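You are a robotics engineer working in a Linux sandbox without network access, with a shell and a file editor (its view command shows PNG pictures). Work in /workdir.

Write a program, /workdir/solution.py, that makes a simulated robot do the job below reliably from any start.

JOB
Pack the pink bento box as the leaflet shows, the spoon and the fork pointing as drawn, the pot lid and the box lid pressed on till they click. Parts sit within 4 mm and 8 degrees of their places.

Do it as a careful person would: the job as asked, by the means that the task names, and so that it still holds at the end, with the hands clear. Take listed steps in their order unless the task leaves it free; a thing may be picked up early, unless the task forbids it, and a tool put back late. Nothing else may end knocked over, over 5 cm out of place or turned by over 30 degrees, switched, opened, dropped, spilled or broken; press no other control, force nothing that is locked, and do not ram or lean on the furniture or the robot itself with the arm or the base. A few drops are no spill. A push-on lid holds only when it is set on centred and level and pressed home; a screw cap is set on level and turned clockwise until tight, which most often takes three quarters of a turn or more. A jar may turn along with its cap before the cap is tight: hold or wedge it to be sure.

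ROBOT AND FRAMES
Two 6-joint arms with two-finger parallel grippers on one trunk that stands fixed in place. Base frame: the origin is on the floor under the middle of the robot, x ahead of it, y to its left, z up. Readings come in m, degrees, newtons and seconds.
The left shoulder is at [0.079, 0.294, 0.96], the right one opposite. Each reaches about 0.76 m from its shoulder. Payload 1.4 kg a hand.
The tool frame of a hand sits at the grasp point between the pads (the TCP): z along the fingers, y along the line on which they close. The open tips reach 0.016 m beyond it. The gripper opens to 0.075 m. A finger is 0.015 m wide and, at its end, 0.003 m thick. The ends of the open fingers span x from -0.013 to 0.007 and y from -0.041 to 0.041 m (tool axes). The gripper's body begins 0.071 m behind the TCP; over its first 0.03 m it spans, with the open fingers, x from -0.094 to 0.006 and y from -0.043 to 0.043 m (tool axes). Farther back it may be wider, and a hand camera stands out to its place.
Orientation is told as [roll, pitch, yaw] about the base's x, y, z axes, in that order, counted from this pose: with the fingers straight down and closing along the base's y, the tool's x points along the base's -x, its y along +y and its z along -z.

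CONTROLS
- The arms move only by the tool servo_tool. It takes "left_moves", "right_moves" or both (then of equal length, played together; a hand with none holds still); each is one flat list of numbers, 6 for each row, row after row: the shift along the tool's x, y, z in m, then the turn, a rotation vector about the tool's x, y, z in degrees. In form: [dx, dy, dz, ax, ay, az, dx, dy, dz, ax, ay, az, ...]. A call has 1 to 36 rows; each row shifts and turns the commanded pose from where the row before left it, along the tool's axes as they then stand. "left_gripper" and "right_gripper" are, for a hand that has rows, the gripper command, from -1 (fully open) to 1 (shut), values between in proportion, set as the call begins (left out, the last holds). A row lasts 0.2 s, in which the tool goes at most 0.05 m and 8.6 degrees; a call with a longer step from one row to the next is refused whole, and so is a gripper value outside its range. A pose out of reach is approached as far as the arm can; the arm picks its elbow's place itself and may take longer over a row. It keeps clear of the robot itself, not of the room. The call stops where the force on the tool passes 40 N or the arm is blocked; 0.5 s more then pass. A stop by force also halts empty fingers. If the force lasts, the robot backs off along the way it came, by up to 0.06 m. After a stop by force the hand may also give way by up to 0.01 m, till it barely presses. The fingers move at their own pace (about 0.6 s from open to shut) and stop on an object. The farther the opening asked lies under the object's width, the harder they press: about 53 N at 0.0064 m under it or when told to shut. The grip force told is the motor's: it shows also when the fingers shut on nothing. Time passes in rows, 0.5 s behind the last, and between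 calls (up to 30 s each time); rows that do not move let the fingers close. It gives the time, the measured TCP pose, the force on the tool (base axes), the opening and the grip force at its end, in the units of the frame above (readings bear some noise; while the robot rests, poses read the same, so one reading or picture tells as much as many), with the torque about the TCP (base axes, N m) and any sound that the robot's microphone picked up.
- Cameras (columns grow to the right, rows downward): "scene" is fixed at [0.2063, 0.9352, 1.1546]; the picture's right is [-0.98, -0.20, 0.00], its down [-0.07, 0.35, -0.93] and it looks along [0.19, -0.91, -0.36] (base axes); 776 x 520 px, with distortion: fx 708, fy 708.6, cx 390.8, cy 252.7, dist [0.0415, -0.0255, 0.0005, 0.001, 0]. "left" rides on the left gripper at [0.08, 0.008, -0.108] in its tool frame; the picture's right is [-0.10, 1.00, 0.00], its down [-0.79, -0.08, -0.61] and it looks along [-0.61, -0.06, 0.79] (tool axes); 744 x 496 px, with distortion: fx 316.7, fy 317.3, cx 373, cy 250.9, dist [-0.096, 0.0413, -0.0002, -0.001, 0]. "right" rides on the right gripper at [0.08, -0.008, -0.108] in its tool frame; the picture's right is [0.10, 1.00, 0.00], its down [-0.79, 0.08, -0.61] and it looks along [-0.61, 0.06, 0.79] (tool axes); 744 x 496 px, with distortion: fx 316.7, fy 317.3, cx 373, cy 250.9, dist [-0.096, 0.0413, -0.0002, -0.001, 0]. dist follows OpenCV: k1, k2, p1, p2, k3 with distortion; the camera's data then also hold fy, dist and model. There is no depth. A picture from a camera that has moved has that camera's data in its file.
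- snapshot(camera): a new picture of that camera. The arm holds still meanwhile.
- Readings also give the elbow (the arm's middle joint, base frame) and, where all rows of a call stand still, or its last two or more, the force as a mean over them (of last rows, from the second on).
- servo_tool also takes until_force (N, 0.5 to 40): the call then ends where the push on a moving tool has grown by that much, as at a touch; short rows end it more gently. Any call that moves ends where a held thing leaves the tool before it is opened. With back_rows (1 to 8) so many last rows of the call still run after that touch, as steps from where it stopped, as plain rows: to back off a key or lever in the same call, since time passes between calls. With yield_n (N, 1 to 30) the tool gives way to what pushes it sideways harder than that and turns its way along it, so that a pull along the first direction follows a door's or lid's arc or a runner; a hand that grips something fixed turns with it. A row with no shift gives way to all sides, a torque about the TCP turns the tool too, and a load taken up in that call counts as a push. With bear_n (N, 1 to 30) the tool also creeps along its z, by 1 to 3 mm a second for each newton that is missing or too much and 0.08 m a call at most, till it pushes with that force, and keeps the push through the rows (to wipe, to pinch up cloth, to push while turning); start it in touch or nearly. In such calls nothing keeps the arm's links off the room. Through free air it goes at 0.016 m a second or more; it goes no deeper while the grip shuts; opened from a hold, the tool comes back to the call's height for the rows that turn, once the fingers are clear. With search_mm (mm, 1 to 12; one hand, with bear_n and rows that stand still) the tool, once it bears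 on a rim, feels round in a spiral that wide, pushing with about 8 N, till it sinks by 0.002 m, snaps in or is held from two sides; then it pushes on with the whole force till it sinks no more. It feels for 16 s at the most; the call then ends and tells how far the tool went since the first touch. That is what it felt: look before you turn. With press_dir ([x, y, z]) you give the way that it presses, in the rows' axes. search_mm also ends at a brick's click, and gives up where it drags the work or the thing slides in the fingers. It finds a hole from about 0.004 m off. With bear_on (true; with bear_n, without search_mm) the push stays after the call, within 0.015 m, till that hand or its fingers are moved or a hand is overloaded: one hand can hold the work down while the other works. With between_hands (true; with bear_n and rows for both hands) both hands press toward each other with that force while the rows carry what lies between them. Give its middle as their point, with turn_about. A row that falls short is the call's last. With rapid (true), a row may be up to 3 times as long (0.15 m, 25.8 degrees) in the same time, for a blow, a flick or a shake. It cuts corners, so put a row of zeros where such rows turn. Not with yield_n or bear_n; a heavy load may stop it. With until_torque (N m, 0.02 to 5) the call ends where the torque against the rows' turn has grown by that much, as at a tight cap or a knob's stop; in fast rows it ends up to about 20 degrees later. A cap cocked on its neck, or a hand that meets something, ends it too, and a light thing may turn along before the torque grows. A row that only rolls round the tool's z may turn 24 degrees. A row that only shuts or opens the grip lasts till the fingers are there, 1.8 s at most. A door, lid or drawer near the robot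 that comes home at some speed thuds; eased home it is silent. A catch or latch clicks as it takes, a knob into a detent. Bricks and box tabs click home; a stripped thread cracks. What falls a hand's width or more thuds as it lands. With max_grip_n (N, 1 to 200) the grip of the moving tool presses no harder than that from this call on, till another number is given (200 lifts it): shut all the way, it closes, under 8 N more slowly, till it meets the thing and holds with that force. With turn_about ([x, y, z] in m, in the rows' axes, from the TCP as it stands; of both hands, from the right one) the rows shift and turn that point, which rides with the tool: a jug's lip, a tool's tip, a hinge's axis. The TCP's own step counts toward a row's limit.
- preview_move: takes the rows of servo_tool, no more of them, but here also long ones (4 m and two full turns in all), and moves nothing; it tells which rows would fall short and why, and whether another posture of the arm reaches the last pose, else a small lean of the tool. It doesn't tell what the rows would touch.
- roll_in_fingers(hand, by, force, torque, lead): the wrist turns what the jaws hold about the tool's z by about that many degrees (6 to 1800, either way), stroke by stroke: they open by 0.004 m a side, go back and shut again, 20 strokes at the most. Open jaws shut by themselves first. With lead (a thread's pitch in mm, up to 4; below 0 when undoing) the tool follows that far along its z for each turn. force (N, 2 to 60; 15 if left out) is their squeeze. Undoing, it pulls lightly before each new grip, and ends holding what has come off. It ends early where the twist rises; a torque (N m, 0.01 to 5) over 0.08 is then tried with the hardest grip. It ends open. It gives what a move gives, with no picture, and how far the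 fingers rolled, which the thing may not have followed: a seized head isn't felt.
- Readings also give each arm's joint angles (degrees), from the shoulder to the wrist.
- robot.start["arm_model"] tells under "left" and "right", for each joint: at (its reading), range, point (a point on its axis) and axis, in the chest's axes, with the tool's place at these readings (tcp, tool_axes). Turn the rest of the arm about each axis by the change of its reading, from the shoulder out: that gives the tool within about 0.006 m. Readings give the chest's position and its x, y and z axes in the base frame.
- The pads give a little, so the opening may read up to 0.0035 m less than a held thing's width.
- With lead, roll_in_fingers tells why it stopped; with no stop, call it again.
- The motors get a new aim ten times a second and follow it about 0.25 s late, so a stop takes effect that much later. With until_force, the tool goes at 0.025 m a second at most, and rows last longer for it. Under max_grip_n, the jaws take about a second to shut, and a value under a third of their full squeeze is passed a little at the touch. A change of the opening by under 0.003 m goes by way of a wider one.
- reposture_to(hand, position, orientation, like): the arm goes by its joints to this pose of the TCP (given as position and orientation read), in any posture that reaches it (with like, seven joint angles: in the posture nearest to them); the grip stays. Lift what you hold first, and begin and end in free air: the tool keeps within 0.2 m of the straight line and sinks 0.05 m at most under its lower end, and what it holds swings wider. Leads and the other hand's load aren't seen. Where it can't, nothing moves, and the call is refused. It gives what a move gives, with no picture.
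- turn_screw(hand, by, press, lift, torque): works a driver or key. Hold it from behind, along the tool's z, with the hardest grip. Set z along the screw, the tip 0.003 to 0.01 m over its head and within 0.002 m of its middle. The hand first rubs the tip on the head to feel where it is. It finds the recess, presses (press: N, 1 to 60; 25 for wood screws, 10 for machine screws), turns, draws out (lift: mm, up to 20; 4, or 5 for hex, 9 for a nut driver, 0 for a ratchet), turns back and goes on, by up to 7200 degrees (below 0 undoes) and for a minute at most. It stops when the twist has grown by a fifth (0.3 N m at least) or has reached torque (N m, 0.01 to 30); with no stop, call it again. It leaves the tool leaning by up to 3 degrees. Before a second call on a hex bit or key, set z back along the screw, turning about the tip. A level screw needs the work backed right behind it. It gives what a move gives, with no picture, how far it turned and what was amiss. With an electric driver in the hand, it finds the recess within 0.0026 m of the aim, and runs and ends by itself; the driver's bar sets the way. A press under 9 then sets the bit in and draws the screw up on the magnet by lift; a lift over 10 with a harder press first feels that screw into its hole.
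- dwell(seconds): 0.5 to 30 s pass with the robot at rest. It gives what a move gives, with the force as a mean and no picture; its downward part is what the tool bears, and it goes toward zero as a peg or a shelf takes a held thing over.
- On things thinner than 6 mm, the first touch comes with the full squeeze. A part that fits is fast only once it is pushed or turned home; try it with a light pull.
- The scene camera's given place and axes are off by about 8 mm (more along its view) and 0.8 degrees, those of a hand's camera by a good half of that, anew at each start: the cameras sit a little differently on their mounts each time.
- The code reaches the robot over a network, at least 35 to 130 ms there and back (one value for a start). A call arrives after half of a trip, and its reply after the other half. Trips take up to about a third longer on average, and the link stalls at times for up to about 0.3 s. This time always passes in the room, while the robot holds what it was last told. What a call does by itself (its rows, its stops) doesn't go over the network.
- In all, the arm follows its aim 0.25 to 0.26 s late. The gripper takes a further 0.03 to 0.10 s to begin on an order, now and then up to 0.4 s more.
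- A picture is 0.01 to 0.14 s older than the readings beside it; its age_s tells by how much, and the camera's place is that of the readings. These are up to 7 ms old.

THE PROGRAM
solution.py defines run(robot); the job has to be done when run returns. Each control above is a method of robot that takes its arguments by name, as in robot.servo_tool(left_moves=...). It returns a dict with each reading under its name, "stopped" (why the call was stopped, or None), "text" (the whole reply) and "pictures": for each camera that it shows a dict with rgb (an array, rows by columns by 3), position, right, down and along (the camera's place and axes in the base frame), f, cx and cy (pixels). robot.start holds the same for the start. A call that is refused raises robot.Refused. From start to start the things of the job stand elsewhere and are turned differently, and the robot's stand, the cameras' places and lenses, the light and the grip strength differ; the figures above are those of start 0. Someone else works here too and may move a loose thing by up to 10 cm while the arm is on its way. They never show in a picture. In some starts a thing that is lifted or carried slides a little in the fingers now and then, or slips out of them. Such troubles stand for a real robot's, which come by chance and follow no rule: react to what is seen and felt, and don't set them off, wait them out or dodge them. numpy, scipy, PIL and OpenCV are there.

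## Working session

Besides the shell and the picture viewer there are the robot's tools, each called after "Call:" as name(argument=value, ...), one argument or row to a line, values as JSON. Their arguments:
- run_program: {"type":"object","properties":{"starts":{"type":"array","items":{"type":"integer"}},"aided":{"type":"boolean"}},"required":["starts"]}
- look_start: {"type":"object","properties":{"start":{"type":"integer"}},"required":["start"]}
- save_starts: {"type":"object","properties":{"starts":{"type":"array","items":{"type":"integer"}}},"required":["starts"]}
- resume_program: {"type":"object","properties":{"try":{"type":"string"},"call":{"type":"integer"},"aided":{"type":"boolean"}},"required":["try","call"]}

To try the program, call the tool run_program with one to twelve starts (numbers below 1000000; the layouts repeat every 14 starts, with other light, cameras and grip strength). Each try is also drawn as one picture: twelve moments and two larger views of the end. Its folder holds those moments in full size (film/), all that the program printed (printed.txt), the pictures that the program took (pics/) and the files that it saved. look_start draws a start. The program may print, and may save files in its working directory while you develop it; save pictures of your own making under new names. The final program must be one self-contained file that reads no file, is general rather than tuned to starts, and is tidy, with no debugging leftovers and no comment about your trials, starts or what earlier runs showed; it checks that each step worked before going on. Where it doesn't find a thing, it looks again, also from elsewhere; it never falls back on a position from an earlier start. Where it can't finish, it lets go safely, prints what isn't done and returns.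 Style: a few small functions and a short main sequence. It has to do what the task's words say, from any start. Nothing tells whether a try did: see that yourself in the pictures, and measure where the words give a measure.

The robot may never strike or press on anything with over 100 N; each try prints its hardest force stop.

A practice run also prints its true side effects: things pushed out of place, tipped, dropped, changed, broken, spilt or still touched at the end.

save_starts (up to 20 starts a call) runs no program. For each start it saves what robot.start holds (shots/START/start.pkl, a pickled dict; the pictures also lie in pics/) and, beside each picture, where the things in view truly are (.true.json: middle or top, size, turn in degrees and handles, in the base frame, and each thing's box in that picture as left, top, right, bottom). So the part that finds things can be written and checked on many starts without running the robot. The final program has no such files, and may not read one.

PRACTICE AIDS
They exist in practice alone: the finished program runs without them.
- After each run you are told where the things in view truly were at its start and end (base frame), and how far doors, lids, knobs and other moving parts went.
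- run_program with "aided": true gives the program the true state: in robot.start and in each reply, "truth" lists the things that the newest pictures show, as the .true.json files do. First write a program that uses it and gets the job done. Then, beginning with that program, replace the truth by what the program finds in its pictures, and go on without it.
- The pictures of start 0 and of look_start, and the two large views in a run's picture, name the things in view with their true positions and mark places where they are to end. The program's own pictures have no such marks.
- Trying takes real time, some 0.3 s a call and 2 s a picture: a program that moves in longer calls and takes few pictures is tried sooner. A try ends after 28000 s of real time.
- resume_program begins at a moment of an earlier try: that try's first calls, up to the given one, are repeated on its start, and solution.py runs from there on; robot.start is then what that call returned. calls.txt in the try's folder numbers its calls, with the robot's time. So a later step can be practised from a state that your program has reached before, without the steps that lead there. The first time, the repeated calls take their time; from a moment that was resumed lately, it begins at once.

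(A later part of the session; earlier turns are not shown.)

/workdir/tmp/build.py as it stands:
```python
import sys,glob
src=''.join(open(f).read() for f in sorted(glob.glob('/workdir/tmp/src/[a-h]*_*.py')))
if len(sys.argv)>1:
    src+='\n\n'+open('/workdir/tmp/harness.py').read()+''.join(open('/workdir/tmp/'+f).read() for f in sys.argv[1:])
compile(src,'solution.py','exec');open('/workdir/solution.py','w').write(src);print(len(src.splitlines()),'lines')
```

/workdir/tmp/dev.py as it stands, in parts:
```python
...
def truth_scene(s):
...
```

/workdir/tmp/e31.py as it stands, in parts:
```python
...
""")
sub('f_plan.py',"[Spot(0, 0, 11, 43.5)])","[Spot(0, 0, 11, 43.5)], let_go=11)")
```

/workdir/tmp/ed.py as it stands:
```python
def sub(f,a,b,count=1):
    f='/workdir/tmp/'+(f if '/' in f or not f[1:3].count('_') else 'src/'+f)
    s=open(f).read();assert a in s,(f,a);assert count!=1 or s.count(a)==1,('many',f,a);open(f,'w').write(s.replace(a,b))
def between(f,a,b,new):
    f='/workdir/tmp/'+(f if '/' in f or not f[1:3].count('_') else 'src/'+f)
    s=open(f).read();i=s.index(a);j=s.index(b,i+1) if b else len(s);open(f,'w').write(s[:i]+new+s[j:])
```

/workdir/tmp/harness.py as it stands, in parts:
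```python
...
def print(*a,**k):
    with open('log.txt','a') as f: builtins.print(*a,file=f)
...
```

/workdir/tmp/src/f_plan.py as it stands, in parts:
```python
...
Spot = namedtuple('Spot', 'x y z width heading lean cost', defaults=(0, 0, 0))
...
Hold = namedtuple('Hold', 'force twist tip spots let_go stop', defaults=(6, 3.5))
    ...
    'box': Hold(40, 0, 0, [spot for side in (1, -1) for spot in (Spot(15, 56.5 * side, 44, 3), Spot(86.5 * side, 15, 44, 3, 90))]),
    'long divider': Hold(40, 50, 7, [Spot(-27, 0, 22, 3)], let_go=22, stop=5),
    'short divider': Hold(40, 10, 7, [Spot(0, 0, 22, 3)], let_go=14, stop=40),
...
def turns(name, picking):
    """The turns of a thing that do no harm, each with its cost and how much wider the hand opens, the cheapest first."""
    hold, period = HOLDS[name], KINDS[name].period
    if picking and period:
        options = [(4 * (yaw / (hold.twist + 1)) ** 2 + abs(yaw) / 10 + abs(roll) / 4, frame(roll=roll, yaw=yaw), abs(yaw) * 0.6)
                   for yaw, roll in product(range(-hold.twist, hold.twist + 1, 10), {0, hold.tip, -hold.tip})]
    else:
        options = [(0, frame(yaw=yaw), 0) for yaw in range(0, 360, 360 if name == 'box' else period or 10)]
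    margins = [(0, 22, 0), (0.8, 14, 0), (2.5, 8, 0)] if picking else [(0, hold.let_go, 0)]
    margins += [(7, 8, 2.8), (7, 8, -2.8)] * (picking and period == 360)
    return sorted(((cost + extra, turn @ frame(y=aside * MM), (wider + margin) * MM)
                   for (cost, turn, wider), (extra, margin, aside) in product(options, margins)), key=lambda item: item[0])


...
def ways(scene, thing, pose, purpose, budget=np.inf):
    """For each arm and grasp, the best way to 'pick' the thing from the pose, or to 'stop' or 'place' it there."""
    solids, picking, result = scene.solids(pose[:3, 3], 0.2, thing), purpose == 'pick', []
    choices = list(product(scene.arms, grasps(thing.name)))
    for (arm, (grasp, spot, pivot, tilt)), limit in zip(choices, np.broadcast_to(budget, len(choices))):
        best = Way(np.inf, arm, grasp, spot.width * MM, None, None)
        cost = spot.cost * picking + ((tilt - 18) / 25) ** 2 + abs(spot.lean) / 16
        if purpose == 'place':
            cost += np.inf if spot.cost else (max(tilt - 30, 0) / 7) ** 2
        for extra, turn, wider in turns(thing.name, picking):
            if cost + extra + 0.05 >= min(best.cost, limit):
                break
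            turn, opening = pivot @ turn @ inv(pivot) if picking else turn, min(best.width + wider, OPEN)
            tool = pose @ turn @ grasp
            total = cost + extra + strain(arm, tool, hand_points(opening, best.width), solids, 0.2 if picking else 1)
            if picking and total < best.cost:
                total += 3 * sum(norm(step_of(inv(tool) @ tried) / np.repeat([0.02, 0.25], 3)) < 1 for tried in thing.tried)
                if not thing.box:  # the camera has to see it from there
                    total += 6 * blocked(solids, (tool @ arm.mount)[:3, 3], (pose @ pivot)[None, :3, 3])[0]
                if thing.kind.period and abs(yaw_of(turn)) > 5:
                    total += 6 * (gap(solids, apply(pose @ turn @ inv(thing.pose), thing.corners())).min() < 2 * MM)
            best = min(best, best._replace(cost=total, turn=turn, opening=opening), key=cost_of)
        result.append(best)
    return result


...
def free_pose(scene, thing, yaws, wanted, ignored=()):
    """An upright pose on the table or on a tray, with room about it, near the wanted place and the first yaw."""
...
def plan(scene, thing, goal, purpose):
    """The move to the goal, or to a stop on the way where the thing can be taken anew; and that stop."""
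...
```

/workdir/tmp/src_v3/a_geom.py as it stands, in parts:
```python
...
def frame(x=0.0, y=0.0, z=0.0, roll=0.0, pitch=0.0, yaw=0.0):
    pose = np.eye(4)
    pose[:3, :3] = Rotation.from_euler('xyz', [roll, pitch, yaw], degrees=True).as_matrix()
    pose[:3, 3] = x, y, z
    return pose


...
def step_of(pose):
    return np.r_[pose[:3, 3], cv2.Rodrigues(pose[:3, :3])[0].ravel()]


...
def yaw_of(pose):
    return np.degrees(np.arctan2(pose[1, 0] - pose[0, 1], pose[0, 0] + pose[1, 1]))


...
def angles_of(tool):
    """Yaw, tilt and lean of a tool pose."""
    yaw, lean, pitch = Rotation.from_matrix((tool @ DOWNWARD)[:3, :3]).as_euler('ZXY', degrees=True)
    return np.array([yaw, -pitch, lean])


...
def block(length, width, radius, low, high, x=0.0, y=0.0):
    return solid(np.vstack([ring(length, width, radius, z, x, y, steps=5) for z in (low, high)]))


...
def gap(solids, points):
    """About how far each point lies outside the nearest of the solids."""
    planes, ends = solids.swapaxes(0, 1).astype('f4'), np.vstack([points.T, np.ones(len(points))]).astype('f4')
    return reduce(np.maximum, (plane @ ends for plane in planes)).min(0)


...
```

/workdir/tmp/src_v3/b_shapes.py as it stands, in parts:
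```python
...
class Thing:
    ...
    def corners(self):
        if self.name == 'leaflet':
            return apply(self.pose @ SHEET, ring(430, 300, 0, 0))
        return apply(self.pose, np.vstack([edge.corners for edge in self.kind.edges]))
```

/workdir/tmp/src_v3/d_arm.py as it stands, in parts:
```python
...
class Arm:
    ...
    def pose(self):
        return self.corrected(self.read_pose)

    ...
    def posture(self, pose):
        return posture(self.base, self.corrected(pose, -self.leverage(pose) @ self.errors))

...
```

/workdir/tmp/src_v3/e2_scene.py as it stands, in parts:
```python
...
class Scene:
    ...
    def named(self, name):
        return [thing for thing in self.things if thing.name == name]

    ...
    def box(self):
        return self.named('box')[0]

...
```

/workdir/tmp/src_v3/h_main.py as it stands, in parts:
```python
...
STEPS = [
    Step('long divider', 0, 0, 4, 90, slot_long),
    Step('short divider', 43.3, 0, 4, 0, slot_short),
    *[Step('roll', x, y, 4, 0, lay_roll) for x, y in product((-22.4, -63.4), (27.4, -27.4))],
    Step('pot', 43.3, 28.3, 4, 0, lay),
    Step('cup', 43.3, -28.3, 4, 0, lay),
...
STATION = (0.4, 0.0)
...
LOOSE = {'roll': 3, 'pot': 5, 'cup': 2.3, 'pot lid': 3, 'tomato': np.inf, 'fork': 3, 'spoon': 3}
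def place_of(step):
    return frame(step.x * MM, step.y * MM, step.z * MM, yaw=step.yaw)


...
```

```bash
cd /workdir/tmp; export OMP_NUM_THREADS=1 OPENBLAS_NUM_THREADS=1; python - <<'E'
from ed import *
sub('f_plan.py',"Hold(40, 50, 7, [Spot(-27, 0, 22, 3)]","Hold(40, 0, 42, [Spot(-27, 0, 22, 3)]")
sub('f_plan.py',"""        options = [(4 * (yaw / (hold.twist + 1)) ** 2 + abs(yaw) / 10 + abs(roll) / 4, frame(roll=roll, yaw=yaw), abs(yaw) * 0.6)
                   for yaw, roll in product(range(-hold.twist, hold.twist + 1, 10), {0, hold.tip, -hold.tip})]""",
"""        options = [(4 * (yaw / (hold.twist + 1)) ** 2 + abs(yaw) / 10 + 0.66 * abs(roll) ** 0.5,
                    frame(roll=roll, yaw=yaw), 0.6 * abs(yaw) + 0.35 * max(abs(roll) - 7, 0))
                   for yaw, roll in product(range(-hold.twist, hold.twist + 1, 10), range(-hold.tip, hold.tip + 1, 7))]""")
sub('f_plan.py',"if thing.kind.period and abs(yaw_of(turn)) > 5:","if thing.kind.period and norm(step_of(turn)[3:]) > 0.15:")
E
cat > x1d.py <<'E'
LAST=1
def search(sc,th): raise RuntimeError('search '+th.name)
E
cat > q53.py <<'E'
from dev import *
for s in map(int,sys.argv[1:]):
    sc=truth_scene(s);box=sc.box;small=[t for t in sc.things if t.name in LOOSE]
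    box.pose=free_pose(sc,box,[180,165,195],STATION,small)
    for t in small:
        if gap(np.array([block(176,116,18,-9,58)])@inv(box.pose),t.corners()).min()<.02: t.pose=free_pose(sc,t,[yaw_of(t.pose)],(.42,-.25 if t.kind.period else .25))
    st=STEPS[0];th=sc.named(st.name)[0];t0=time.time()
    m,stop=plan(sc,th,box.pose@place_of(st),'place');w=m.pick
    tool=th.pose@w.turn@w.grasp;b=w.arm.posture(tool).bend;a=angles_of(tool)
    print(s,f"{w.arm.name} {w.cost:.1f}+{m.place.cost:.1f} b{b:.0f} angles {a.round()} open {w.opening*1e3:.0f}",' STOP'*(stop is not None),f'{time.time()-t0:.1f}s',flush=True)
E
python q53.py 0 1 2 3 4 5 6 7 8 9 10 11 12 13; python build.py x1d.py
```

```text
0 left 0.0+0.7 b94 angles [73. 20.  0.] open 25  0.9s
1 left 3.9+0.1 b46 angles [ 66.  20. -28.] open 32  0.9s
2 left 1.0+3.6 b43 angles [-6. 35.  0.] open 25  1.0s
3 left 4.1+0.6 b42 angles [-99.  20.  28.] open 32  1.0s
4 left 4.4+0.1 b44 angles [ 97.  15. -35.] open 35  1.0s
5 left 3.5+1.3 b83 angles [-82.  25.   0.] open 11  0.8s
6 left 0.0+0.4 b84 angles [25. 20.  0.] open 25  0.5s
7 right 0.1+0.1 b67 angles [56. 20.  0.] open 25  0.7s
8 left 0.7+0.5 b39 angles [33. 25.  0.] open 25  0.7s
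9 left 0.1+0.5 b89 angles [53. 20.  0.] open 25  0.5s
10 left 0.0+0.1 b97 angles [-48.  20.   0.] open 25  0.6s
11 left 0.6+0.5 b41 angles [48. 25.  0.] open 25  0.8s
12 left 2.6+1.3 b32 angles [-22.  30.   0.] open 25  0.8s
13 left 0.6+0.5 b43 angles [-28.  25.   0.] open 25  0.7s
1653 lines
```

Call:
resume_program(
  try="040_start87",
  call=83,
  aided=true,
)

```text
start 87: the program ran to its end; ended at 297 s after 126 calls; force stops 0; side effects: none; picture: runs/052_start87/film.png
truly, at the start (base frame, m): pink bento box middle [0.501, -0.09, 0.774], turned 147.0 degrees; long white divider middle [0.669, 0.192, 0.763], turned -99.0 degrees; short teal divider middle [0.586, 0.117, 0.767], turned -90.0 degrees; rice roll middle [0.506, 0.292, 0.763], turned -135.0 degrees; rice roll middle [0.568, 0.394, 0.759], turned 82.0 degrees; rice roll middle [0.506, 0.161, 0.763], turned 174.0 degrees; rice roll middle [0.321, 0.362, 0.759], turned 5.0 degrees; yellow fluted cup middle [0.534, 0.088, 0.76], turned -55.0 degrees; cherry tomato middle [0.341, -0.141, 0.757], turned 115.0 degrees; white sauce pot middle [0.495, 0.371, 0.755], turned -154.0 degrees; cream cutlery deck middle [0.398, -0.317, 0.757], turned -90.0 degrees; blue baby spoon middle [0.398, -0.443, 0.755], turned -180.0 degrees; orange baby fork middle [0.634, -0.481, 0.751], turned -159.0 degrees; green pot lid middle [0.405, 0.364, 0.753], turned -154.0 degrees; teal bento lid middle [0.544, -0.317, 0.762], turned -90.0 degrees; yellow tray middle [0.471, -0.345, 0.751], turned -90.0 degrees
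truly, at the end (base frame, m): pink bento box middle [0.4, -0.054, 0.774], turned 178.0 degrees; long white divider middle [0.3, 0.033, 0.763], turned -91.0 degrees; short teal divider middle [0.586, 0.117, 0.767], turned -90.0 degrees; rice roll middle [0.506, 0.292, 0.763], turned -135.0 degrees; rice roll middle [0.568, 0.394, 0.759], turned 82.0 degrees; rice roll middle [0.506, 0.161, 0.763], turned 174.0 degrees; rice roll middle [0.321, 0.362, 0.759], turned 5.0 degrees; yellow fluted cup middle [0.534, 0.088, 0.76], turned -55.0 degrees; cherry tomato middle [0.419, 0.249, 0.761], turned -146.0 degrees; white sauce pot middle [0.495, 0.371, 0.755], turned -154.0 degrees; cream cutlery deck middle [0.398, -0.317, 0.757], turned -90.0 degrees; blue baby spoon middle [0.398, -0.443, 0.755], turned -180.0 degrees; orange baby fork middle [0.634, -0.481, 0.751], turned -159.0 degrees; green pot lid middle [0.405, 0.364, 0.753], turned -154.0 degrees; teal bento lid middle [0.544, -0.317, 0.762], turned -90.0 degrees; yellow tray middle [0.471, -0.345, 0.751], turned -90.0 degrees
```

Call:
resume_program(
  try="040_start88",
  call=107,
  aided=true,
)

```text
start 88: the program ran to its end; ended at 323 s after 126 calls; force stops 0; side effects: none; picture: runs/053_start88/film.png
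truly, at the start (base frame, m): pink bento box middle [0.507, 0.064, 0.774], turned 86.0 degrees; long white divider middle [0.697, 0.409, 0.763], turned -83.0 degrees; short teal divider middle [0.586, 0.267, 0.767], turned -90.0 degrees; rice roll middle [0.42, 0.51, 0.759], turned 172.0 degrees; rice roll middle [0.365, 0.265, 0.763], turned -80.0 degrees; rice roll middle [0.353, 0.037, 0.759], turned 92.0 degrees; rice roll middle [0.53, 0.412, 0.763], turned 179.0 degrees; yellow fluted cup middle [0.395, 0.112, 0.756], turned -31.0 degrees; cherry tomato middle [0.617, 0.085, 0.757], turned 1.0 degrees; white sauce pot middle [0.317, 0.513, 0.755], turned -177.0 degrees; cream cutlery deck middle [0.398, -0.167, 0.757], turned -90.0 degrees; blue baby spoon middle [0.398, -0.293, 0.755], turned -180.0 degrees; orange baby fork middle [0.582, -0.347, 0.751], turned -10.0 degrees; green pot lid middle [0.474, 0.4, 0.757], turned -77.0 degrees; teal bento lid middle [0.544, -0.167, 0.762], turned -90.0 degrees; yellow tray middle [0.471, -0.195, 0.751], turned -90.0 degrees
truly, at the end (base frame, m): pink bento box middle [0.401, 0.029, 0.774], turned 173.0 degrees; long white divider middle [0.309, 0.109, 0.763], turned 83.0 degrees; short teal divider middle [0.586, 0.267, 0.767], turned -90.0 degrees; rice roll middle [0.42, 0.51, 0.759], turned 172.0 degrees; rice roll middle [0.365, 0.265, 0.763], turned -80.0 degrees; rice roll middle [0.433, 0.265, 0.763], turned -146.0 degrees; rice roll middle [0.53, 0.412, 0.763], turned 179.0 degrees; yellow fluted cup middle [0.419, 0.335, 0.76], turned 49.0 degrees; cherry tomato middle [0.617, 0.085, 0.757], turned 1.0 degrees; white sauce pot middle [0.317, 0.513, 0.755], turned -177.0 degrees; cream cutlery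 deck middle [0.398, -0.167, 0.757], turned -90.0 degrees; blue baby spoon middle [0.398, -0.293, 0.755], turned -180.0 degrees; orange baby fork middle [0.582, -0.347, 0.751], turned -10.0 degrees; green pot lid middle [0.474, 0.4, 0.757], turned -77.0 degrees; teal bento lid middle [0.544, -0.167, 0.762], turned -90.0 degrees; blue tray middle [0.471, 0.335, 0.752], turned -90.0 degrees
```

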